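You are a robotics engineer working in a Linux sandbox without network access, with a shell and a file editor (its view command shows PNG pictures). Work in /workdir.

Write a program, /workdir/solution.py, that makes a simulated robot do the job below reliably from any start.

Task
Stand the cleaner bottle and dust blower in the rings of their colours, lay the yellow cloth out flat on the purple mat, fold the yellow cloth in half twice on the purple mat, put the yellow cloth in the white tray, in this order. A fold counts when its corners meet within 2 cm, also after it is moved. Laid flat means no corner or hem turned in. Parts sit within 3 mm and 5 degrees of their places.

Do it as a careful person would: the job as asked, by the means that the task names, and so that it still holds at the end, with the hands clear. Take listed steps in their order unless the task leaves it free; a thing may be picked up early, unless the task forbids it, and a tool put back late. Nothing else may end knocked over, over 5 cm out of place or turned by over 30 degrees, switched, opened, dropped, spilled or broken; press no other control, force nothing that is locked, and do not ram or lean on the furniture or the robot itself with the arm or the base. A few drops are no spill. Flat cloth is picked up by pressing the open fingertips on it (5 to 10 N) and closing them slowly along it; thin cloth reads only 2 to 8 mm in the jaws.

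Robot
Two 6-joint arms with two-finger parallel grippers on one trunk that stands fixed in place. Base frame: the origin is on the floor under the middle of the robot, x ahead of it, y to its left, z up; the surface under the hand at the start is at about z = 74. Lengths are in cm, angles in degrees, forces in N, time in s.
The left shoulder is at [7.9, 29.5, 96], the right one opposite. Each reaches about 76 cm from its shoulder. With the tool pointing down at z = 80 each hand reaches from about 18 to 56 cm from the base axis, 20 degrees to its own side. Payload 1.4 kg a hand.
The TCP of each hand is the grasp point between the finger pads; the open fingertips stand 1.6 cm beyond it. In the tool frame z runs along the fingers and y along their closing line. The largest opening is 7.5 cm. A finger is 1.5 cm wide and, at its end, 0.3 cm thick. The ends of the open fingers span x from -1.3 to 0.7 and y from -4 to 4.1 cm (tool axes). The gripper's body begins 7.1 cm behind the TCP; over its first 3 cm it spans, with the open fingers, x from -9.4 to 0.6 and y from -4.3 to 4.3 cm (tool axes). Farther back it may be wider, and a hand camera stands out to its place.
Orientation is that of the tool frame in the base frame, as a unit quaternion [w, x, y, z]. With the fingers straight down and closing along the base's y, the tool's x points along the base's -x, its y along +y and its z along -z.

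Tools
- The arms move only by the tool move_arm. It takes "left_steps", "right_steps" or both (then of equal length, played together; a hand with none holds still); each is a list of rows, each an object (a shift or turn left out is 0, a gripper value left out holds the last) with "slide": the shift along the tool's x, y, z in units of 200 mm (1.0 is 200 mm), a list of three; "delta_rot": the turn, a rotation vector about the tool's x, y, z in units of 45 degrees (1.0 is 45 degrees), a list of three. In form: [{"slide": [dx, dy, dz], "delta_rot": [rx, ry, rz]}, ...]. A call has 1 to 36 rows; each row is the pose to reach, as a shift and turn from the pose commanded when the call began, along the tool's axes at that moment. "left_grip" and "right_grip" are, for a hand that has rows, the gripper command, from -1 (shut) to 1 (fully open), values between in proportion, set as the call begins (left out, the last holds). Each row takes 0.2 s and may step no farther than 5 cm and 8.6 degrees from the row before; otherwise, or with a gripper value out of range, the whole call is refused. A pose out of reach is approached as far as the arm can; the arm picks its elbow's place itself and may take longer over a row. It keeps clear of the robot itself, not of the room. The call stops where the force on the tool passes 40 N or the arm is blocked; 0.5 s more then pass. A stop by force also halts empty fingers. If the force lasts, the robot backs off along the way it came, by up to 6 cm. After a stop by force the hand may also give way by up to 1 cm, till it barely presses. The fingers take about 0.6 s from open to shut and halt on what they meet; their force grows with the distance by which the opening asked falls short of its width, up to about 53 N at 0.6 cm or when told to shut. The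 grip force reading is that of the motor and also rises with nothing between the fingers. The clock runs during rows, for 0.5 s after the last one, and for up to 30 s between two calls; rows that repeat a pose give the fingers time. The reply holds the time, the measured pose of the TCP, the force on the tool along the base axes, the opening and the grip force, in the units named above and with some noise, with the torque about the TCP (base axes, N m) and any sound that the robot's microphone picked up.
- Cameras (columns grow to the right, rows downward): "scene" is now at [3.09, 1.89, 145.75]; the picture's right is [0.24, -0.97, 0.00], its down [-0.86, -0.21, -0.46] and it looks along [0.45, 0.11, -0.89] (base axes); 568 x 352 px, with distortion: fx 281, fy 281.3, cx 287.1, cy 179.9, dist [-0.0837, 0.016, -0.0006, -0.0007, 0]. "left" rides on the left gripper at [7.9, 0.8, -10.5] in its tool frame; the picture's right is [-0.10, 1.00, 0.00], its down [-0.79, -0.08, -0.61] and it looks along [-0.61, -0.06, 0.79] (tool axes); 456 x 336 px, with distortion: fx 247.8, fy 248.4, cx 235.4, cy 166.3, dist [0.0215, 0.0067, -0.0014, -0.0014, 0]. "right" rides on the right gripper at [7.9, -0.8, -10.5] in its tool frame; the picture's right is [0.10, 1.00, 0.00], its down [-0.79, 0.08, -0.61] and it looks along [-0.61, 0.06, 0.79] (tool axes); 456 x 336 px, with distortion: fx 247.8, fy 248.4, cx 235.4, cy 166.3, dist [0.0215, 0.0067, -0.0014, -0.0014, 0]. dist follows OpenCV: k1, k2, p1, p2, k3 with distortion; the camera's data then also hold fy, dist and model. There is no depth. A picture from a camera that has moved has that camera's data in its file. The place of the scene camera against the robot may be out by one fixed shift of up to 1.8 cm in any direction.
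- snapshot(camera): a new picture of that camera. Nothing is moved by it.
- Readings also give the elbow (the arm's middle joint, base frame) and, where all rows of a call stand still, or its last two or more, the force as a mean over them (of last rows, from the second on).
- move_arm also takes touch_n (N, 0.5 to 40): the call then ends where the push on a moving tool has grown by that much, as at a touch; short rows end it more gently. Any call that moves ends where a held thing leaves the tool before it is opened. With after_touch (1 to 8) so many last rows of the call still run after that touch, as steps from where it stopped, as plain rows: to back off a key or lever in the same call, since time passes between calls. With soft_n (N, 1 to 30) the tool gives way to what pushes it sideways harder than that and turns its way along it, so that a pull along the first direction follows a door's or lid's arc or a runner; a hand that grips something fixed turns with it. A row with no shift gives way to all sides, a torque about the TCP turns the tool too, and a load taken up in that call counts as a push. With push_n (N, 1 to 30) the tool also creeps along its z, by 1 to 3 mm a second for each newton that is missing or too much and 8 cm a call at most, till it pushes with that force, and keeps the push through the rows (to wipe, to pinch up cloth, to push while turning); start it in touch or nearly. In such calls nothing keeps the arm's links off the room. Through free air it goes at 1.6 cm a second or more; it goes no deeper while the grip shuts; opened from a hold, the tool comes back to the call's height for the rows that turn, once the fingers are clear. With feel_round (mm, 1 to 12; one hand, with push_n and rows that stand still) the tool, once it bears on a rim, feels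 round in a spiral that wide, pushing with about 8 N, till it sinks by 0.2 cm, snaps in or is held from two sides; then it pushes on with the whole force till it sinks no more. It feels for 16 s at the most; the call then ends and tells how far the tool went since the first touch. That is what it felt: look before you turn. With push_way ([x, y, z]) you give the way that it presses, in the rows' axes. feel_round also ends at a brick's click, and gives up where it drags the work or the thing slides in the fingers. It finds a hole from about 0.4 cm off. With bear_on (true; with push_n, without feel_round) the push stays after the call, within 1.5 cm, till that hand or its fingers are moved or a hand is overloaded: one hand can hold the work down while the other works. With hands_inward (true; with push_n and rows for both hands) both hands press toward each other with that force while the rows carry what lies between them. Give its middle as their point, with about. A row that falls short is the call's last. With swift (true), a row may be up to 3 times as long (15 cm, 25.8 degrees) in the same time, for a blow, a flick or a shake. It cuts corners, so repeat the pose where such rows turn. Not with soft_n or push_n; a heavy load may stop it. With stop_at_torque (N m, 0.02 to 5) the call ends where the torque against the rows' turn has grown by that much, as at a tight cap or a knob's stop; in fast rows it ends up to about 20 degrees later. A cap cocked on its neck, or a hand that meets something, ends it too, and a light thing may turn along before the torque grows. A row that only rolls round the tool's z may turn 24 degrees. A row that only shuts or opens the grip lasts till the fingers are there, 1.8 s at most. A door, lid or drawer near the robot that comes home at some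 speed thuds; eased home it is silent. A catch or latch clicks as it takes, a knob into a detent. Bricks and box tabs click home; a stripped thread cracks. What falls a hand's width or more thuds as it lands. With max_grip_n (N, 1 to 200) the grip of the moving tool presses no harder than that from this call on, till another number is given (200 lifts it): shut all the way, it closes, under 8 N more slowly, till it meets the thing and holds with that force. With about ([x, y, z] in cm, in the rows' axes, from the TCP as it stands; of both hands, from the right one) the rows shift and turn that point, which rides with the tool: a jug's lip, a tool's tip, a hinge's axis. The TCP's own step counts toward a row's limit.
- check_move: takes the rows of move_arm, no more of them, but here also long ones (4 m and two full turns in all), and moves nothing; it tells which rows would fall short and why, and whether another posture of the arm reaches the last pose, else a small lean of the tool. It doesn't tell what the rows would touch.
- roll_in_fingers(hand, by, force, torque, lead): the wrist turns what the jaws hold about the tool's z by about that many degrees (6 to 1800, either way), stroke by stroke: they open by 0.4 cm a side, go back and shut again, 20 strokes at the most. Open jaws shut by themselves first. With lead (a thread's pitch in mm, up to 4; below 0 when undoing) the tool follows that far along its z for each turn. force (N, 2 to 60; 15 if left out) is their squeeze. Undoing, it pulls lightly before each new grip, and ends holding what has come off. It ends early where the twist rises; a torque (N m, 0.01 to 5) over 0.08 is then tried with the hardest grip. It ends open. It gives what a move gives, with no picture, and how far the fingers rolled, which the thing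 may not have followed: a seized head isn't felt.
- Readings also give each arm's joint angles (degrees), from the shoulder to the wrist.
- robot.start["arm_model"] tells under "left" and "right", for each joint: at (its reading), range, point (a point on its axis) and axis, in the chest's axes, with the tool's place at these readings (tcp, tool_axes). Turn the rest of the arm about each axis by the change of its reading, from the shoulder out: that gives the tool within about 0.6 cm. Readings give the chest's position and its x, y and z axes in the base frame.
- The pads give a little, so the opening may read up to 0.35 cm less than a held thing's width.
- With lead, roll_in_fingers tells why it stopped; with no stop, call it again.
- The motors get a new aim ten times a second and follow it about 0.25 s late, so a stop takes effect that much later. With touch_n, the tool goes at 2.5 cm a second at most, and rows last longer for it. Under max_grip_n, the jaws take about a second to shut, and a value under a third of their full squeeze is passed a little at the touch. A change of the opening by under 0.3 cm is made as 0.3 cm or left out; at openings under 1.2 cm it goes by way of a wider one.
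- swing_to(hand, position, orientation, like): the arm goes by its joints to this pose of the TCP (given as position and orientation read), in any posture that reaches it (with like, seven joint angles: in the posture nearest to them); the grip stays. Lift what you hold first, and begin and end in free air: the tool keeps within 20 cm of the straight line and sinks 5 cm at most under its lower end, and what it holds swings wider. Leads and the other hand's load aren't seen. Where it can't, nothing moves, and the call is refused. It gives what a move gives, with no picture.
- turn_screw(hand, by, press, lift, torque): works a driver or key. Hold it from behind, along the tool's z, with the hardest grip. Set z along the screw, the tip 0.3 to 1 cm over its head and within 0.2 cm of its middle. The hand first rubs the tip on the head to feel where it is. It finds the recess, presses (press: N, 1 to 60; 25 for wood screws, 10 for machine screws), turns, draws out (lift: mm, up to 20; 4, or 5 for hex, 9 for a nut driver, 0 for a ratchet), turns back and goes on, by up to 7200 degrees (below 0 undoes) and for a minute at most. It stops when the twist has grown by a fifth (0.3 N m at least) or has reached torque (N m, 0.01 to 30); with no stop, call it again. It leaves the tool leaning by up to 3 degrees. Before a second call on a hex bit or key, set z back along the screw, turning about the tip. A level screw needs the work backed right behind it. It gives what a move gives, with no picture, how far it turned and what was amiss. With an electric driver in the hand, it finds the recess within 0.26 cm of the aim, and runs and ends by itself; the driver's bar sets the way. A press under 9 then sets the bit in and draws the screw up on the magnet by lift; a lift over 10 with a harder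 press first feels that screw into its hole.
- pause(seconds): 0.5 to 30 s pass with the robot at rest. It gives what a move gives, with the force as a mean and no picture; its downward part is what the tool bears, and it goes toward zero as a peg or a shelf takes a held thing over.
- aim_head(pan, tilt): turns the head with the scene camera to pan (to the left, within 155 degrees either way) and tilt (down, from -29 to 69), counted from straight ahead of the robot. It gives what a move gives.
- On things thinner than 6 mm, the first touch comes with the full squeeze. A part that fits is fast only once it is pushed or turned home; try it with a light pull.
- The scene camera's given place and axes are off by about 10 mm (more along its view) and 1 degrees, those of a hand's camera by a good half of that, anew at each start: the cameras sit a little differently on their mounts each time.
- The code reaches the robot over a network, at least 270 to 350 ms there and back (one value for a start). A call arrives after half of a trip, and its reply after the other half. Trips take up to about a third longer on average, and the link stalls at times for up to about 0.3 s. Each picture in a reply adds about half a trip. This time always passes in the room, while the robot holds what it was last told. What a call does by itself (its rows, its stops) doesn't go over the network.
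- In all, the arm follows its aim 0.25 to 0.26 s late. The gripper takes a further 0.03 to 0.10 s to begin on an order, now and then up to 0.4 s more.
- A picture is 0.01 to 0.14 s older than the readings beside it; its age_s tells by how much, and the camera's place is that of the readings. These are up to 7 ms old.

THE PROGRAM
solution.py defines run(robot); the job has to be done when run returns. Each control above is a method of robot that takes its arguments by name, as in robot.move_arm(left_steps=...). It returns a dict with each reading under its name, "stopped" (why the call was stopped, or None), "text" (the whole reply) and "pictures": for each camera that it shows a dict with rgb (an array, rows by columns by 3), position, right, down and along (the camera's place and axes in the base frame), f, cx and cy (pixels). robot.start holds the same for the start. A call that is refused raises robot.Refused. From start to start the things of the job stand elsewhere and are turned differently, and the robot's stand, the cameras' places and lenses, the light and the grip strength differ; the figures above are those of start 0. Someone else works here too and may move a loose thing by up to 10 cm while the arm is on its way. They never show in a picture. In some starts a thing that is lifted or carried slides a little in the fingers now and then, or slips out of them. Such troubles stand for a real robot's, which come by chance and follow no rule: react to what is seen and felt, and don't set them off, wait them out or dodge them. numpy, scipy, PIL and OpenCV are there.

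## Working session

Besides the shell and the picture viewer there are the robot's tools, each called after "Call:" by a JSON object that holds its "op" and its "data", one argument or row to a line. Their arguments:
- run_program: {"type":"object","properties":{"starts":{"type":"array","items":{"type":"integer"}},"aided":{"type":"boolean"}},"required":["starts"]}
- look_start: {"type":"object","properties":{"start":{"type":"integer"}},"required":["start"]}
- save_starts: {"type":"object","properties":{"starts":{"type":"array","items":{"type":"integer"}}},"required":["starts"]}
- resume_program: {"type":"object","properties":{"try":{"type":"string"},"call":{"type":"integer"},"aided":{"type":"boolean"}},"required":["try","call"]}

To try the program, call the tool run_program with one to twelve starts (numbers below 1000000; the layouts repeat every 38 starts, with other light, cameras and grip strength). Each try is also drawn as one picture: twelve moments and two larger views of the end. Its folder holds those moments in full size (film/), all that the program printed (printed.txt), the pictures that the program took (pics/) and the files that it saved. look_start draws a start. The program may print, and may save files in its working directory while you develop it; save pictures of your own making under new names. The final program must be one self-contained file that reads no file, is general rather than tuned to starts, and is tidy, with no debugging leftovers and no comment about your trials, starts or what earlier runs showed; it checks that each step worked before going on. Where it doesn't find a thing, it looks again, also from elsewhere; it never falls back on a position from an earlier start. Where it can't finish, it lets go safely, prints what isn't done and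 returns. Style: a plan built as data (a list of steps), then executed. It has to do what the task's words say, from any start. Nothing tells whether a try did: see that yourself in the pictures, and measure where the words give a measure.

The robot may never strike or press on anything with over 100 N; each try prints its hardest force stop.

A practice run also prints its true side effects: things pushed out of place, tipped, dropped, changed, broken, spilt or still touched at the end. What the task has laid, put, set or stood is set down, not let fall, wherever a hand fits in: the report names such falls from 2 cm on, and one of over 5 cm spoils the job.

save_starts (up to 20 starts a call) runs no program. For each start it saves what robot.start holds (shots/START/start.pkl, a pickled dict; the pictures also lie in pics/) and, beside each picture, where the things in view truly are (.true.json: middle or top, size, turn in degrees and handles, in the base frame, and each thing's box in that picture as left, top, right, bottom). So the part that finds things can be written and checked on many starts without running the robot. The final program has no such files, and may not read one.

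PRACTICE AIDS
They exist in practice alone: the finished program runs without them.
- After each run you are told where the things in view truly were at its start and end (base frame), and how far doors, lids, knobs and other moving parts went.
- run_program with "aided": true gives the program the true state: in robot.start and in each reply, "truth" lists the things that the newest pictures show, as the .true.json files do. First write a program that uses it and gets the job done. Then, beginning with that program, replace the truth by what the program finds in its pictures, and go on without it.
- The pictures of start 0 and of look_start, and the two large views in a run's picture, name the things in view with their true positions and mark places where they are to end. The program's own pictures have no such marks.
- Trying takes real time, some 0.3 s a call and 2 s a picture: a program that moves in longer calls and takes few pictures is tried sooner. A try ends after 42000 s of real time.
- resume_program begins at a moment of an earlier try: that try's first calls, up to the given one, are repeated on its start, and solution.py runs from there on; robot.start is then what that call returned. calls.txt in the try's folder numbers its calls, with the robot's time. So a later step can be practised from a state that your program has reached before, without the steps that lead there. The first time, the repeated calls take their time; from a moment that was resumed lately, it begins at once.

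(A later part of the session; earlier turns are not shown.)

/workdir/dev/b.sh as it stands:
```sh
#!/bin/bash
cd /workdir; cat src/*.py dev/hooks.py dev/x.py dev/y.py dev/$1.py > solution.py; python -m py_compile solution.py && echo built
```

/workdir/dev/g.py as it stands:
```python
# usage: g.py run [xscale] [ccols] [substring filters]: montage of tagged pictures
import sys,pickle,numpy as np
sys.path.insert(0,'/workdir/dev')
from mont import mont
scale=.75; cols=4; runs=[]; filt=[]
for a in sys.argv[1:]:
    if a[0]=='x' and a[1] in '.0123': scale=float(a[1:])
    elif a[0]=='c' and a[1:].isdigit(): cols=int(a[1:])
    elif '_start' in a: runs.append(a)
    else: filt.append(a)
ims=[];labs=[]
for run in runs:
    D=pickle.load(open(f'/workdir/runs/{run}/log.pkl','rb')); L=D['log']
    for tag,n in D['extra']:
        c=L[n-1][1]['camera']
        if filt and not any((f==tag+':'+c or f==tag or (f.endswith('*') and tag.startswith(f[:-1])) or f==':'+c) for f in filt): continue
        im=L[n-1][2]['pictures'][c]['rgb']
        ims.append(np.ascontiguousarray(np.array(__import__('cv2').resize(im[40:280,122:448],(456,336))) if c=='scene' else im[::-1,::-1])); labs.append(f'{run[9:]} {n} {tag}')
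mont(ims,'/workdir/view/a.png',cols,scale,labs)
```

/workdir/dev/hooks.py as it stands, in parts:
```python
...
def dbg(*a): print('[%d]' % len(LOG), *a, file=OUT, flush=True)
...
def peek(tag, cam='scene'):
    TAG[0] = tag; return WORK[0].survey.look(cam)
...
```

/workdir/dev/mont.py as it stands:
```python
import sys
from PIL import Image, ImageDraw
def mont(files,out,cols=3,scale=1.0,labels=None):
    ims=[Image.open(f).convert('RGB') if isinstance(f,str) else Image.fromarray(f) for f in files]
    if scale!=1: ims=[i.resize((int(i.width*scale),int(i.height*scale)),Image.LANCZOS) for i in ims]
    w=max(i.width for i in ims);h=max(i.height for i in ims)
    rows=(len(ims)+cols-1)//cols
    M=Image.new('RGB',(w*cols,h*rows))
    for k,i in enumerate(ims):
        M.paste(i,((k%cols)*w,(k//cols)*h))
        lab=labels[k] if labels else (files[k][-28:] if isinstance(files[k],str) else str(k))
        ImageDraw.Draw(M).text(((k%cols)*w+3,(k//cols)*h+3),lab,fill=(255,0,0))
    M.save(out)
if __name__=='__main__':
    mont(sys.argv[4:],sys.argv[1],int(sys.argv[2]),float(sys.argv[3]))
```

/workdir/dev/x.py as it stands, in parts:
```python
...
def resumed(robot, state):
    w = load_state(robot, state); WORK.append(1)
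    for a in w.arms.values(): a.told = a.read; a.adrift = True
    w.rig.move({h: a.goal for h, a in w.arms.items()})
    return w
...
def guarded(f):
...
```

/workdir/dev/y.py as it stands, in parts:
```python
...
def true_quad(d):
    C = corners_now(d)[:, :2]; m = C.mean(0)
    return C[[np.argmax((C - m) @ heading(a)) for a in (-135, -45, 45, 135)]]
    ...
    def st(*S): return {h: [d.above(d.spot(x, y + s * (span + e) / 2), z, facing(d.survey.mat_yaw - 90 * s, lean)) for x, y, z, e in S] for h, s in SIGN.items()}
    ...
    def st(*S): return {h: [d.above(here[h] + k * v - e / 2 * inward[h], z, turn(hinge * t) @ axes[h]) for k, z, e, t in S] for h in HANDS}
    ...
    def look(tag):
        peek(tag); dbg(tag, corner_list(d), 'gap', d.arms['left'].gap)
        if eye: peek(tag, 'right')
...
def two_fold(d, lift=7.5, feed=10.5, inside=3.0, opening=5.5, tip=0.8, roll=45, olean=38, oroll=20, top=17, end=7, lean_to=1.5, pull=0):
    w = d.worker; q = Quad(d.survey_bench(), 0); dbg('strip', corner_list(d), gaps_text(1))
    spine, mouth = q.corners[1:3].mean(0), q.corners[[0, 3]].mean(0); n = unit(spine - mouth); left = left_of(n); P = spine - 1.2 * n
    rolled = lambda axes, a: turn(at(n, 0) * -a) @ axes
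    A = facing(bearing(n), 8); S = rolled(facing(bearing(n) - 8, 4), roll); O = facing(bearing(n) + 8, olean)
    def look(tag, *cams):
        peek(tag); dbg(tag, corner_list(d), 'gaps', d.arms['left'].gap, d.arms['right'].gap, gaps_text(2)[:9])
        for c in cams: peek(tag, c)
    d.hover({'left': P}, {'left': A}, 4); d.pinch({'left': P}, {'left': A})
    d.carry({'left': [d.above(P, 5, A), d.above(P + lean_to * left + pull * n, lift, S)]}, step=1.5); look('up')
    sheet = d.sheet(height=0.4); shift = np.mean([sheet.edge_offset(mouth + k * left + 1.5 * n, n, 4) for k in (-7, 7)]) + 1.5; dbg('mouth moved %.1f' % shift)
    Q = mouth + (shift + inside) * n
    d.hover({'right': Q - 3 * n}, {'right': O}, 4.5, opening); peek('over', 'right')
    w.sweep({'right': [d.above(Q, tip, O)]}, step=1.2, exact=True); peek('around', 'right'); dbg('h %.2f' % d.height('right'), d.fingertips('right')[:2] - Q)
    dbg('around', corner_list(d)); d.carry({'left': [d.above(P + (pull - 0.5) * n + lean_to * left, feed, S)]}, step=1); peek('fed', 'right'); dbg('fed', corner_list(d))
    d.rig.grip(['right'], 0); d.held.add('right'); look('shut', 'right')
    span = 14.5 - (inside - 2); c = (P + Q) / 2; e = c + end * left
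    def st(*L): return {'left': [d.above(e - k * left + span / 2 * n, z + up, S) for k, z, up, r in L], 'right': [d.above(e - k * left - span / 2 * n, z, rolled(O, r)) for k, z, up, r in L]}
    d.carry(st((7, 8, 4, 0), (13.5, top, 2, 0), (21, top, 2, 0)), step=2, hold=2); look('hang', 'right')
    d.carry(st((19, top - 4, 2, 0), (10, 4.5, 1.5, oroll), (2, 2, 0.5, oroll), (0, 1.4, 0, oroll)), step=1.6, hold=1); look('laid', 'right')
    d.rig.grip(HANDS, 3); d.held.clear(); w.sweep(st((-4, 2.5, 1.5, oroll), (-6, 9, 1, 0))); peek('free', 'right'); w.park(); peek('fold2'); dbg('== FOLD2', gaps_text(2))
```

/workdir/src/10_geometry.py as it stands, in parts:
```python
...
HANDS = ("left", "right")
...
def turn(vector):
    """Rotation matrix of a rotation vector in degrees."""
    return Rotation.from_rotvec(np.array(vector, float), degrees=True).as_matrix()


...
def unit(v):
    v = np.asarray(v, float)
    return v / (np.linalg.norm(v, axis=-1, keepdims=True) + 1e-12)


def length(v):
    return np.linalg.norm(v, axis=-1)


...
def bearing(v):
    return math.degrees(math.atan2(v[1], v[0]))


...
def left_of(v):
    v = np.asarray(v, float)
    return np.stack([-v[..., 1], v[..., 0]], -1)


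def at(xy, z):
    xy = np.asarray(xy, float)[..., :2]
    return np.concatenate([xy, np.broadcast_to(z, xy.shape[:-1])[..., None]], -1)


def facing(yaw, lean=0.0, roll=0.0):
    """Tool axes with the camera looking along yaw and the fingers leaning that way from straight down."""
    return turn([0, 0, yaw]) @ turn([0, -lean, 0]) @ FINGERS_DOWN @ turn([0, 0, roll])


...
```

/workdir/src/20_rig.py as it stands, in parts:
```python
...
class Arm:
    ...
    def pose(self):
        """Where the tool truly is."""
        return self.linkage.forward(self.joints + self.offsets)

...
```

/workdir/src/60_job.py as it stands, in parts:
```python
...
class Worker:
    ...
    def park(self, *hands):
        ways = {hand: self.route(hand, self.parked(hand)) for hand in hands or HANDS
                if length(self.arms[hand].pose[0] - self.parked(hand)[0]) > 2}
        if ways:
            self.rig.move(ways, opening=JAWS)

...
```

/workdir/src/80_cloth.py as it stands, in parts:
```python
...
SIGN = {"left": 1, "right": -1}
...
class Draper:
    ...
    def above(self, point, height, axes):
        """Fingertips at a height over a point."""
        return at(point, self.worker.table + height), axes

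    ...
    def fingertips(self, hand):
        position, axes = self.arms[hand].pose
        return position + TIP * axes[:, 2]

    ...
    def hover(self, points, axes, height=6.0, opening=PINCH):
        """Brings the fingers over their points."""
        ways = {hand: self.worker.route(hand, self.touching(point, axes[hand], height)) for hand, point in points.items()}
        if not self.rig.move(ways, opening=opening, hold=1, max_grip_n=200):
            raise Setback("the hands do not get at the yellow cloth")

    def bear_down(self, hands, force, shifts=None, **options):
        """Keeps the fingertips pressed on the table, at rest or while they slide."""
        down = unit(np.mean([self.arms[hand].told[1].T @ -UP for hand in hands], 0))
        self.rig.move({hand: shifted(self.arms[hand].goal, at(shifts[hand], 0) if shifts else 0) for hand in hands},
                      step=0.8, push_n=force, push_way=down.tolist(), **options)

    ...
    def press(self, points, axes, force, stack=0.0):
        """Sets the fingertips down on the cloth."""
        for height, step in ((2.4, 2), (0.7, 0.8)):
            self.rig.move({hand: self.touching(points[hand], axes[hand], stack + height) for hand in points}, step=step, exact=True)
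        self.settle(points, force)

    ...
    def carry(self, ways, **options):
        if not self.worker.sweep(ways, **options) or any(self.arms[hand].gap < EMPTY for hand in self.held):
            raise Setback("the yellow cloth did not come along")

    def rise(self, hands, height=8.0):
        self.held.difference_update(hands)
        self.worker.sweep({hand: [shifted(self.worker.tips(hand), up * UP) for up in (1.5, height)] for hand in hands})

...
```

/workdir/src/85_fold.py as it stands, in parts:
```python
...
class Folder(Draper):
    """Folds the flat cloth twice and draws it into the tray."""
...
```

View /workdir/view/a.png

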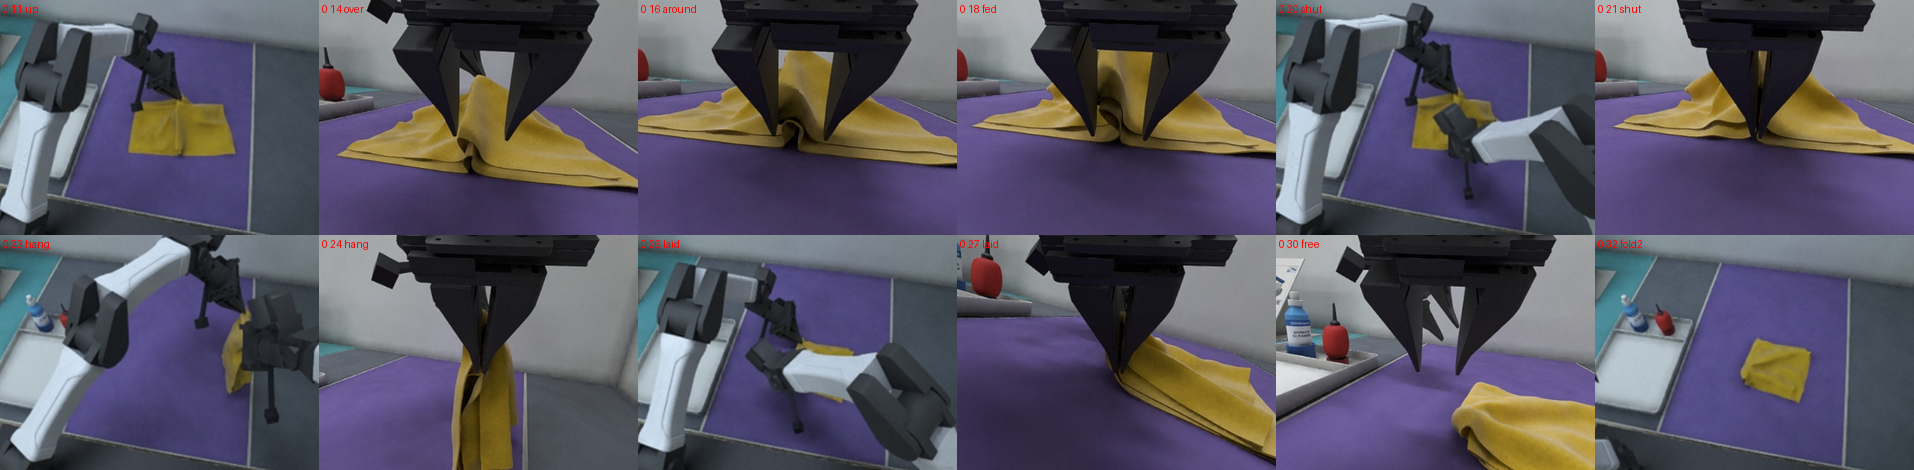

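```bash
cd /workdir && python - <<'EOF'
p='dev/y.py'; s=open(p).read()
s=s.replace("d.above(P + lean_to * left + pull * n, lift, S)","d.above(P + pull * n, lift, A)").replace("d.above(P + (pull - 0.5) * n + lean_to * left, feed, S)","d.above(P + (pull - 0.5) * n, feed, A)")
s=s.replace("    d.carry(st((7, 8, 4, 0), (13.5","    d.carry({'left': [d.above(P - 0.5 * n, feed + 2, A)], 'right': [d.above(Q, 3, O)]}); look('both', 'right')\n    d.carry(st((7, 10, 5, 0), (13.5")
open(p,'w').write(s)
EOF
cat > dev/e48.py <<'EOF'
def go(robot):
    w = resumed(robot, '018_start0/stood'); d = Folder(w); two_fold(d, lift=9, feed=11.5, inside=2.2, opening=4.2, tip=1.0, oroll=10, olean=42, roll=40)
run = guarded(go)
EOF
dev/b.sh e48
```

```text
built
```

Call:
{"op": "resume_program", "data": {
  "try": "076_start0",
  "call": 219,
  "aided": true
}}

```text
start 0: the program ran to its end; ended at 464 s after 14 calls; force stops 0; side effects: clean cloth is still touched; picture: runs/080_start0/film.png
truly, at the start (base frame, cm): blue screen cleaner bottle middle [42.9, 16.1, 81.2], turned -69.0 degrees; red dust blower middle [60.9, 7.5, 80.4], turned 2.0 degrees; yellow cloth middle [43.9, -23.8, 75.8], its own corners [[37.6, -19.3, 74.1], [36.0, -30.8, 74.1], [51.3, -24.1, 74.1], [43.5, -15.6, 74.5]], 25% lying open; purple mat top [54.6, 8.6, 74.0], turned -90.0 degrees; white tray top [36.8, 46.9, 74.4], turned -90.0 degrees; white tray middle [40.6, 46.9, 75.8], turned -90.0 degrees
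truly, at the end (base frame, cm): blue screen cleaner bottle middle [53.0, 51.9, 81.6], turned -22.0 degrees; red dust blower middle [53.1, 42.1, 80.8], turned 39.0 degrees; yellow cloth middle [46.7, 4.0, 76.5], its own corners [[38.9, 19.2, 74.3], [37.7, 19.3, 74.1], [41.1, -13.3, 74.5], [41.9, -12.2, 74.9]], 40% lying open; white tray top [36.8, 46.9, 74.4], turned -90.0 degrees; white tray middle [40.6, 46.9, 75.8], turned -90.0 degrees
```

```bash
cd /workdir && grep -v "^\[[0-9]*\]   <" runs/080_start0/dbg.txt | cut -c1-190; python dev/g.py 080_start0 x.7 c6 up over around fed shut:right both:right hang laid:right free fold2
```

```text
[2] strip (34.3 21.1 0.2) (33.7 20.6 0.1) (36.0 -15.1 0.4) (37.1 -14.4 0.9) max 1.40  L 0.79 (0.6 0.5 0.1) R 1.40 (1.1 0.7 0.5)
[9]    pinched left [51.1  0.3] yaw 4 lean 8 gap 0.23
[11] up (37.9 19.1 0.3) (36.7 19.2 0.1) (39.8 -13.4 0.5) (40.6 -12.3 0.9) gaps 0.23 7.48 max 32.78
[12] mouth moved 2.4
[13]    REACH right hand row 13 (row 13: the arm would meet the other arm; short by 1.7 cm and 2.0 degrees)
[13]   !! SETBACK the hands do not get at the yellow cloth hover<two_fold<go<run
[13] TROUBLE the hands do not get at the yellow cloth
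[14] == END t=463
```

View /workdir/view/a.png

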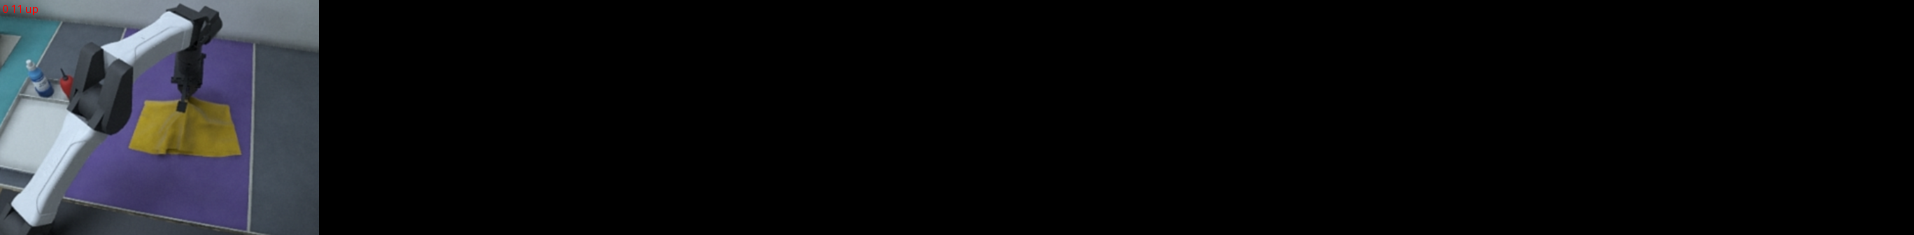

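```bash
cd /workdir && cat > dev/e49.py <<'EOF'
def go(robot):
    w = resumed(robot, '018_start0/stood'); d = Folder(w)
    for i, (force, opening, roll) in enumerate(((7, 4, 0), (18, 4, 0), (12, 4, 0), (7, 4, 3), (7, 4, -3), (18, 6, 0), (18, 4, 3), (18, 4, -3), (25, 4, 0), (12, 6, 0))):
        P = true_quad(d); mids = {'right': P[:2].mean(0), 'left': P[2:].mean(0)}; left = unit(mids['left'] - mids['right']); ahead = -left_of(left)
        points = {h: mids[h] - s * 1.8 * left + (-6, 0, 6)[i % 3] * ahead for h, s in SIGN.items()}
        axes = {h: turn(at(left, 0) * roll) @ facing(bearing(-s * left), 8) for h, s in SIGN.items()}
        d.hover(points, axes, 4, opening); d.press(points, axes, force)
        def state():
            Q = true_quad(d); return {h: (length(Q[b] - d.fingertips(h)[:2]), length(Q[a] - d.fingertips(h)[:2]), d.fingertips(h)[:2] @ ahead) for h, a, b in (('left', 3, 2), ('right', 0, 1))}
        A = state(); tilt = {h: math.degrees(math.asin(d.arms[h].pose[1][2, 1])) * np.sign(d.arms[h].pose[1][:2, 1] @ ahead) for h in HANDS}; F = {h: d.arms[h].force[2] for h in HANDS}
        d.bear_down(HANDS, force, hold=7, opening=0); B = state()
        dbg('>> F%d o%d r%d' % (force, opening, roll), *['| %s aim %.1f tilt %.1f Fz %.0f far %.1f near %.1f hand %.1f e %.1f gap %.2f' % (h[0], (A[h][2] - points[h] @ ahead), tilt[h], F[h], A[h][0] - B[h][0], A[h][1] - B[h][1], B[h][2] - A[h][2], (A[h][0] - B[h][0]) - (A[h][1] - B[h][1]), d.arms[h].gap) for h in HANDS])
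        d.bear_down(HANDS, 10, hold=6, opening=opening + 0.5); d.rise(HANDS, 4)
    w.park(); peek('end')
run = guarded(go)
EOF
dev/b.sh e49
```

```text
built
```

Call:
{"op": "resume_program", "data": {
  "try": "025_start0",
  "call": 169,
  "aided": true
}}

```text
start 0: the program ran to its end; ended at 565 s after 113 calls; force stops 0; side effects: none; picture: runs/081_start0/film.png
truly, at the start (base frame, cm): blue screen cleaner bottle middle [42.9, 16.1, 81.2], turned -69.0 degrees; red dust blower middle [60.9, 7.5, 80.4], turned 2.0 degrees; yellow cloth middle [43.9, -23.8, 75.8], its own corners [[37.6, -19.3, 74.1], [36.0, -30.8, 74.1], [51.3, -24.1, 74.1], [43.5, -15.6, 74.5]], 25% lying open; purple mat top [54.6, 8.6, 74.0], turned -90.0 degrees; white tray top [36.8, 46.9, 74.4], turned -90.0 degrees; white tray middle [40.6, 46.9, 75.8], turned -90.0 degrees
truly, at the end (base frame, cm): blue screen cleaner bottle middle [53.0, 51.9, 81.6], turned -22.0 degrees; red dust blower middle [53.1, 42.1, 80.8], turned 39.0 degrees; yellow cloth middle [42.9, 4.1, 74.6], its own corners [[30.4, 22.0, 74.4], [56.5, 20.5, 74.2], [57.0, -12.9, 74.3], [30.6, -12.2, 74.9]], 72% lying open; purple mat top [54.6, 8.6, 74.0], turned -90.0 degrees; white tray top [36.8, 46.9, 74.4], turned -90.0 degrees; white tray middle [40.6, 46.9, 75.8], turned -90.0 degrees
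```

```bash
cd /workdir && grep -v "^\[[0-9]*\]   <c" runs/081_start0/dbg.txt | cut -c1-200
```

```text
[10] >> F7 o4 r0 | l aim -0.0 tilt 0.1 Fz 8 far 2.3 near 3.1 hand 0.2 e -0.8 gap 0.28 | r aim 0.0 tilt -0.2 Fz 9 far 1.7 near 1.8 hand -0.1 e -0.1 gap 0.28
[21] >> F18 o4 r0 | l aim -0.1 tilt -0.5 Fz 19 far 1.3 near -0.1 hand 0.1 e 1.5 gap 0.43 | r aim -0.1 tilt -0.3 Fz 19 far 0.4 near 0.3 hand -0.3 e 0.1 gap 0.22
[32] >> F12 o4 r0 | l aim -0.0 tilt 0.0 Fz 14 far 1.1 near 0.3 hand -0.3 e 0.8 gap 0.36 | r aim -0.0 tilt -0.1 Fz 14 far 1.3 near 0.1 hand -0.1 e 1.3 gap 0.36
[43] >> F7 o4 r3 | l aim -0.1 tilt -2.7 Fz 9 far 0.4 near 1.5 hand 0.4 e -1.0 gap 0.28 | r aim -0.0 tilt -3.1 Fz 9 far 0.7 near -0.0 hand 0.7 e 0.7 gap 0.24
[54] >> F7 o4 r-3 | l aim 0.1 tilt 2.9 Fz 9 far 1.0 near -0.1 hand 0.1 e 1.0 gap 0.22 | r aim -0.1 tilt 3.0 Fz 9 far -0.1 near 0.2 hand -0.3 e -0.3 gap 0.20
[65] >> F18 o6 r0 | l aim -0.1 tilt -0.4 Fz 19 far 2.4 near 0.1 hand -0.1 e 2.3 gap 0.25 | r aim 0.0 tilt -0.4 Fz 19 far 2.7 near 0.3 hand -0.2 e 2.4 gap 0.59
[76] >> F18 o4 r3 | l aim -0.0 tilt -3.1 Fz 19 far 1.0 near 2.1 hand 1.0 e -1.1 gap 0.28 | r aim 0.1 tilt -2.9 Fz 19 far 0.5 near 0.7 hand 0.5 e -0.2 gap 0.14
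[87] >> F18 o4 r-3 | l aim 0.1 tilt 2.8 Fz 20 far -1.0 near 1.5 hand -1.5 e -2.5 gap 0.13 | r aim 0.1 tilt 3.0 Fz 19 far -0.8 near 0.8 hand -0.8 e -1.5 gap 0.44
[98] >> F25 o4 r0 | l aim 0.1 tilt -0.2 Fz 24 far 1.3 near 0.9 hand -0.8 e 0.4 gap 0.24 | r aim -0.1 tilt -0.3 Fz 24 far 1.7 near 0.5 hand -0.3 e 1.1 gap 0.54
[109] >> F12 o6 r0 | l aim 0.0 tilt -0.3 Fz 15 far -0.4 near 3.3 hand -0.4 e -3.7 gap 0.25 | r aim 0.1 tilt -0.3 Fz 13 far -0.1 near 4.3 hand -0.1 e -4.4 gap 0.37
[113]   <end> t=564 open 0.72 top 2.8 (29.4 22.0 0.4) (55.5 20.2 0.2) (55.7 -13.2 0.3) (29.3 -12.2 0.9) sides [26.1 33.4 26.4 34.2]
[113] == END t=564
```

```bash
cd /workdir && ls && wc -l src/*.py dev/*.py | tail -80 && cat src/10_geometry.py src/20_rig.py
```

```text
__pycache__
dev
old
pics
runs
shots
solution.py
src
start0
view
   348 src/80_cloth.py
   112 src/85_fold.py
    35 src/90_plan.py
    64 dev/base.py
    70 dev/calib.py
    30 dev/calib2.py
     5 dev/calls.py
    25 dev/cam.py
    75 dev/cl.py
    38 dev/e1.py
    22 dev/e10.py
    30 dev/e11.py
    47 dev/e12.py
    46 dev/e13.py
    13 dev/e14.py
    12 dev/e15.py
    12 dev/e16.py
     8 dev/e17.py
    13 dev/e18.py
    12 dev/e19.py
    27 dev/e2.py
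    11 dev/e20.py
    16 dev/e21.py
     8 dev/e22.py
     8 dev/e23.py
    15 dev/e3.py
     1 dev/e30.py
    22 dev/e31.py
     4 dev/e32.py
    18 dev/e33.py
     6 dev/e34.py
     7 dev/e35.py
    10 dev/e36.py
     4 dev/e37.py
    18 dev/e38.py
    20 dev/e39.py
    35 dev/e4.py
     7 dev/e40.py
     4 dev/e41.py
     6 dev/e42.py
    10 dev/e43.py
     8 dev/e44.py
    12 dev/e45.py
    21 dev/e46.py
     6 dev/e47.py
     3 dev/e48.py
    15 dev/e49.py
    38 dev/e5.py
    14 dev/e6.py
    25 dev/e7.py
    26 dev/e8.py
    26 dev/e9.py
     5 dev/f.py
    13 dev/first.py
    19 dev/g.py
    88 dev/hooks.py
    20 dev/k1.py
    24 dev/k2.py
    22 dev/k3.py
    27 dev/kin.py
    15 dev/lib.py
    80 dev/mock.py
    15 dev/mont.py
     9 dev/off.py
    14 dev/p.py
    26 dev/replay.py
    19 dev/rolls.py
    12 dev/seq.py
    21 dev/t.py
    22 dev/t2.py
    17 dev/t3.py
    24 dev/t4.py
     9 dev/t5.py
    20 dev/t6.py
    22 dev/top.py
    15 dev/v.py
    79 dev/x.py
   174 dev/y.py
    14 dev/z.py
  3636 total
import collections
import math

import cv2
import numpy as np
from scipy.spatial.transform import Rotation

HANDS = ("left", "right")
UP = np.array([0.0, 0.0, 1.0])
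FINGERS_DOWN = np.diag([-1.0, 1.0, -1.0])
TIP = 1.6             # the fingertips stand this far beyond the TCP
JAWS = 7.5            # largest opening

# Hue and its leeway, range of saturation, range of brightness.
COLOURS = {"purple": (266, 30, (0.2, 1), (0.1, 1)), "yellow": (48, 17, (0.28, 1), (0.06, 1)),
           "red": (2, 20, (0.4, 1), (0.08, 1)), "blue": (214, 21, (0.33, 1), (0.1, 1)),
           "pale": (0, 180, (0, 0.27), (0.25, 1)), "black": (0, 180, (0, 1), (0, 0.27))}


class Trouble(Exception):
    """A step cannot be finished."""


class Setback(Exception):
    """One attempt at a step has failed."""


# ---------------------------------------------------------------- geometry

def turn(vector):
    """Rotation matrix of a rotation vector in degrees."""
    return Rotation.from_rotvec(np.array(vector, float), degrees=True).as_matrix()


def turn_of(matrix):
    return Rotation.from_matrix(matrix).as_rotvec(degrees=True)


def unit(v):
    v = np.asarray(v, float)
    return v / (np.linalg.norm(v, axis=-1, keepdims=True) + 1e-12)


def length(v):
    return np.linalg.norm(v, axis=-1)


def heading(degrees):
    return np.array([math.cos(math.radians(degrees)), math.sin(math.radians(degrees))])


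def bearing(v):
    return math.degrees(math.atan2(v[1], v[0]))


def wrap(degrees, period=360.0):
    return (degrees + period / 2) % period - period / 2


def left_of(v):
    v = np.asarray(v, float)
    return np.stack([-v[..., 1], v[..., 0]], -1)


def at(xy, z):
    xy = np.asarray(xy, float)[..., :2]
    return np.concatenate([xy, np.broadcast_to(z, xy.shape[:-1])[..., None]], -1)


def facing(yaw, lean=0.0, roll=0.0):
    """Tool axes with the camera looking along yaw and the fingers leaning that way from straight down."""
    return turn([0, 0, yaw]) @ turn([0, -lean, 0]) @ FINGERS_DOWN @ turn([0, 0, roll])


def other(hand):
    return HANDS[hand == "left"]


class Linkage:
    """Closed-form kinematics of one arm, with its lengths taken from the arm model."""

    JOINTS = [0, 1, 3, 4, 5, 6]

    def __init__(self, model, chest):
        points = np.array(model["point"], float)[self.JOINTS] + chest
        axes = unit(np.array(model["axis"], float)[self.JOINTS])
        self.limits = np.array(model["range"], float)[self.JOINTS]
        self.base = points[0, :2]
        self.sign = np.sign(axes[0, 2])
        self.shoulder = np.array([length(points[1, :2] - self.base), points[1, 2]])
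        self.upper = length(points[2] - points[1])
        self.fore = length(points[3] - points[2])
        reading = np.array(model["at"], float)[self.JOINTS]
        out = at(heading(self.sign * reading[0]), 0)
        forearm = points[3] - points[2]
        self.crook = reading[1] + reading[2] - math.degrees(math.atan2(forearm @ out, forearm[2]))
        wrist = points[4] + axes[4] * ((points[3] - points[4]) @ axes[4])
        self.link = length(wrist - points[3])
        self.wrist = np.array(model["tool_axes"], float) @ (wrist - chest - model["tcp"])

    def chain(self, q):
        """Shoulder, elbow and both wrist joints, then the TCP and the tool axes."""
        yaw = self.sign * q[0]
        out = at(heading(yaw), 0)
        joints = [at(self.base, self.shoulder[1]) + out * self.shoulder[0]]
        pitch = q[1] + q[2] + q[3]
        for size, angle in ((self.upper, q[1]), (self.fore, q[1] + q[2] - self.crook), (self.link, pitch)):
            joints.append(joints[-1] + size * (out * math.sin(math.radians(angle)) + UP * math.cos(math.radians(angle))))
        first, second, third = turn([[0, 0, yaw], [0, pitch - 180, 0], [self.sign * (90 - q[4]), 0, 0]])
        axes = first @ second @ third @ FINGERS_DOWN @ turn([0, 0, self.sign * q[5]])
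        return np.array(joints), joints[-1] - axes @ self.wrist, axes

    def forward(self, q):
        return self.chain(q)[1:]

    def inverse(self, position, axes):
        """Joint angles for a tool pose; a negative elbow angle says that it is too far away."""
        wrist = position + axes @ self.wrist
        yaw = bearing(wrist[:2] - self.base)
        out = at(heading(yaw), 0)
        along = axes[:, 2]
        pitch = math.atan2(along @ out, along[2]) % (2 * math.pi)
        swing = math.degrees(math.asin(np.clip(along[:2] @ left_of(out), -1, 1)))
        r = length(wrist[:2] - self.base) - self.shoulder[0] - self.link * math.sin(pitch)
        z = wrist[2] - self.shoulder[1] - self.link * math.cos(pitch)
        cosine = (r * r + z * z - self.upper ** 2 - self.fore ** 2) / (2 * self.upper * self.fore)
        bend = math.acos(min(max(cosine, -1), 1))
        shoulder = math.degrees(math.atan2(r, z) - math.atan2(self.fore * math.sin(bend), self.upper + self.fore * math.cos(bend)))
        elbow = math.degrees(bend) + self.crook - 200 * max(cosine - 1, 0)
        back = out * math.cos(pitch) - UP * math.sin(pitch)
        roll = math.degrees(math.atan2(-(back @ axes[:, 1]), back @ axes[:, 0]))
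        return np.array([self.sign * yaw, shoulder, elbow, math.degrees(pitch) - shoulder - elbow,
                         90 - self.sign * swing, self.sign * roll])

    def slack(self, q):
        """Degrees left before a joint ends or the elbow is straight."""
        return min((q - self.limits[:, 0]).min(), (self.limits[:, 1] - q).min(), q[2] - self.crook - 12)


class View:
    """A picture with its camera: projects points of the room and casts rays through pixels."""

    def __init__(self, picture):
        self.rgb = np.asarray(picture["rgb"])
        self.given = (np.array(picture["position"], float),
                      Rotation.from_matrix(np.array([picture[k] for k in ("right", "down", "along")], float).T).as_matrix())
        self.position, self.axes = self.given
        self.focal = picture["f"]
        self.lens = np.array([[picture["f"], 0, picture["cx"]], [0, picture.get("fy", picture["f"]), picture["cy"]], [0, 0, 1.0]])
        self.distortion = np.array(picture.get("dist", np.zeros(5)), float)
        self.smooth = cv2.GaussianBlur(self.rgb.astype(np.float32), (0, 0), 0.7)
        self.hue, self.saturation, self.value = cv2.split(cv2.cvtColor(self.smooth / 255, cv2.COLOR_RGB2HSV))
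        self.colours = {}

    def project(self, points):
        local = (np.asarray(points, float) - self.position) @ self.axes
        x, y = np.moveaxis(local[..., :2] / np.maximum(local[..., 2:], 1e-3), -1, 0)
        r2 = np.minimum(x * x + y * y, 2.5)
        k1, k2, p1, p2, k3 = self.distortion
        gain = 1 + r2 * (k1 + r2 * (k2 + r2 * k3))
        u = x * gain + 2 * p1 * x * y + p2 * (r2 + 2 * x * x)
        v = y * gain + p1 * (r2 + 2 * y * y) + 2 * p2 * x * y
        return np.stack([u, v], -1) * self.lens.diagonal()[:2] + self.lens[:2, 2]

    def local_rays(self, pixels):
        pixels = np.asarray(pixels, float)
        if not pixels.size:
            return np.zeros((0, 3))
        flat = cv2.undistortPointsIter(pixels.reshape(-1, 1, 2), self.lens, self.distortion, None, None,
                                       (cv2.TERM_CRITERIA_COUNT, 12, 0))
        return unit(at(flat.reshape(pixels.shape), 1.0))

    def rays(self, pixels):
        return self.local_rays(pixels) @ self.axes.T

    def on_plane(self, pixels, z):
        rays = self.rays(pixels)
        return self.position + rays * ((z - self.position[2]) / np.minimum(rays[..., 2:], -1e-3))

    def shows(self, pixels, margin=2):
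        height, width = self.hue.shape
        return np.all((pixels >= margin) & (pixels <= np.array([width, height]) - 1 - margin), -1)

    def colour(self, name):
        """Which pixels have a named colour."""
        if name not in self.colours:
            hue, width, saturation, value = COLOURS[name]
            self.colours[name] = ((np.abs(wrap(self.hue - hue)) <= width) & (self.saturation >= saturation[0]) &
                                  (self.saturation <= saturation[1]) & (self.value >= value[0]) & (self.value <= value[1]))
        return self.colours[name]


def sample(image, pixels):
    """Values of an image between its pixels; zero outside of it."""
    spots = np.asarray(pixels, np.float32)
    rows = spots.reshape(-1, spots.shape[-2] if spots.ndim > 1 else 1, 2)
    if not rows.size:
        return np.zeros(spots.shape[:-1] + image.shape[2:])
    return cv2.remap(np.asarray(image, np.float32), rows, None, cv2.INTER_LINEAR).reshape(spots.shape[:-1] + image.shape[2:])


def outlines(mask, least=100):
    found = cv2.findContours(mask.astype(np.uint8), cv2.RETR_EXTERNAL, cv2.CHAIN_APPROX_NONE)[0]
    return sorted((c[:, 0].astype(float) for c in found if cv2.contourArea(c) >= least), key=len, reverse=True)


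def outward(outline, span=3):
    """Unit normals of a closed outline."""
    normals = unit(left_of(np.roll(outline, -span, 0) - np.roll(outline, span, 0)))
    return -normals * np.sign(cv2.contourArea(outline.astype(np.float32), True))


def steepest(image, pixels, normals, reach):
    """Where a grey image rises most along each normal, or a coloured one changes most, and by how much a pixel."""
    steps = np.arange(-reach - 0.5, reach + 0.51, 0.25)
    values = sample(image, pixels[:, None] + steps[:, None] * normals[:, None])
    rise = values[:, 4:] - values[:, :-4]
    if rise.ndim == 3:
        rise = length(rise)
    peak = rise.max(1)
    near = np.abs(np.arange(rise.shape[1]) - rise.argmax(1)[:, None]) < 8
    weight = np.clip(rise - 0.7 * peak[:, None], 0, None) * near
    return pixels + normals * (weight @ steps[2:-2] / (weight.sum(1) + 1e-9))[:, None], peak


def grid(reach, step):
    """Points of a square grid round the origin."""
    ticks = np.arange(-reach, reach + step / 2, step)
    return np.stack(np.meshgrid(ticks, ticks, indexing="ij"), -1).reshape(-1, 2)


# ---------------------------------------------------------------- the robot

# Balls (x, y, z, radius in the tool's frame) that cover a finger, from its inner face on, and the rest of the hand.
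FINGER_BALLS = np.array([(0, 0.15, 1, 0.6), (-1, 0.7, -2, 1.4), (-1, 1, -5.5, 1.5), (-4, 1, -5.5, 1.5), (-8, 1, -7, 1.5)])
HAND_BALLS = np.array([(-4.4, 0, -12, 4.6), (-4.4, 0, -17, 4.5), (8, 0, -11, 2.4)])
LIMB_RADII = (7.0, 5.5, 4.5)


def hand_balls(opening=JAWS):
    finger = FINGER_BALLS + [0, opening / 2, 0, 0]
    return np.vstack([finger, finger * [1, -1, 1, 1], HAND_BALLS])


def room_between(a, b):
    """The least distance between two sets of balls."""
    return (length(a[:, None, :3] - b[:, :3]) - a[:, 3:] - b[:, 3]).min()


class Arm:
    """One arm: its linkage, its calibration and the pose that it was last told."""

    def __init__(self, hand, start):
        self.hand = hand
        self.linkage = Linkage(start["arm_model"][hand], np.array(start["chest position"], float))
        self.offsets = np.zeros(6)
        self.take(start)
        self.told = self.read
        self.adrift = False

    def take(self, reply):
        w, x, y, z = reply[self.hand + "_orientation"]
        self.read = np.array(reply[self.hand + "_position"], float), Rotation.from_quat([x, y, z, w]).as_matrix()
        self.joints = self.linkage.inverse(*self.read)
        self.gap = reply[self.hand + "_finger_gap"]
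        self.force = np.array(reply.get(self.hand + "_mean force", reply[self.hand + "_ft_force"]), float)

    @property
    def pose(self):
        """Where the tool truly is."""
        return self.linkage.forward(self.joints + self.offsets)

    @property
    def goal(self):
        """Where the tool would truly be if it had followed its last command exactly."""
        return self.linkage.forward(self.linkage.inverse(*self.told) + self.offsets)

    def command_for(self, pose):
        q = self.linkage.inverse(*pose)
        if q[2] <= self.linkage.crook:
            return pose
        return self.linkage.forward(q - self.offsets)

    def slack(self, pose):
        return self.linkage.slack(self.linkage.inverse(*pose) - self.offsets)

    def bearing_to(self, point):
        return bearing(np.asarray(point)[:2] - self.linkage.base)

    def balls(self, pose):
        """Balls that cover the whole arm when its tool has a pose."""
        joints, hand = self.linkage.chain(self.linkage.inverse(*pose))[0], hand_balls(4.5)
        limbs = [np.c_[np.linspace(a, b, 6), np.full(6, radius)] for a, b, radius in zip(joints, joints[1:], LIMB_RADII)]
        return np.vstack(limbs + [np.c_[pose[0] + hand[:, :3] @ pose[1].T, hand[:, 3]]])


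def between(a, b, share):
    return a[0] + (b[0] - a[0]) * share, a[1] @ turn(turn_of(a[1].T @ b[1]) * share)


def shifted(pose, shift):
    return pose[0] + shift, pose[1]


def in_steps(starts, legs, step, twist=7.5):
    """Cuts the legs of a way into steps; a leg holds one pose for each hand."""
    rows = []
    for leg in legs:
        count = max(max(length(b[0] - a[0]) / step, length(turn_of(a[1].T @ b[1])) / twist) for a, b in zip(starts, leg))
        count = max(1, math.ceil(count))
        rows += [[between(a, b, (i + 1) / count) for a, b in zip(starts, leg)] for i in range(count)]
        starts = leg
    return rows


class Rig:
    """The robot, moved by true poses in the base frame."""

    def __init__(self, robot):
        self.robot = robot
        self.arms = {hand: Arm(hand, robot.start) for hand in HANDS}

    def call(self, name, **arguments):
        reply = getattr(self.robot, name)(**arguments)
        if "left_position" in reply:
            for arm in self.arms.values():
                arm.take(reply)
        return reply

    def move(self, ways, step=3.5, hold=0, opening=None, exact=False, **options):
        """Moves the hands through their way points, step cm a row; says whether they got through.

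        With exact, the command makes up for how far each hand now rests off its last command."""
        arms = [self.arms[hand] for hand in ways]
        ways = [way if isinstance(way, list) else [way] for way in ways.values()]
        if exact:
            ways = [[shifted(pose, np.clip(arm.goal[0] - arm.pose[0], -1, 1)) for pose in way] for arm, way in zip(arms, ways)]
        rows = in_steps([arm.goal for arm in arms], zip(*ways), step)
        rows = [[arm.command_for(pose) for arm, pose in zip(arms, row)] for row in rows + rows[-1:] * hold]
        rows = in_steps([arm.told for arm in arms], rows, 4.9, 8.4)
        for first in range(0, len(rows), 36):
            part = rows[first:first + 36]
            arguments = dict(options)
            for arm, poses in zip(arms, zip(*part)):
                position, axes = arm.told
                arguments[arm.hand + "_steps"] = [{"slide": ((p - position) @ axes / 20).round(6).tolist(),
                                                   "delta_rot": (turn_of(axes.T @ a) / 45).round(6).tolist()} for p, a in poses]
                if opening is not None:
                    arguments[arm.hand + "_grip"] = 2 * opening / JAWS - 1
            reply = self.call("move_arm", **arguments)
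            yielding = "push_n" in options or "soft_n" in options
            short = bool(reply["stopped"])
            for arm, pose in zip(arms, part[-1]):
                short |= not yielding and (length(arm.read[0] - pose[0]) > 2.5 or length(turn_of(arm.read[1].T @ pose[1])) > 8)
            for arm, pose in zip(arms, part[-1]):
                arm.told = arm.read if short or yielding or arm.adrift else pose
                arm.adrift = short or yielding
            if short:
                return False
        return True

    def grip(self, hands, opening, **options):
        """Opens or shuts fingers with the hands at rest."""
        for hand in hands:
            options.update({hand + "_steps": [{}], hand + "_grip": 2 * opening / JAWS - 1})
        self.call("move_arm", **options)
```

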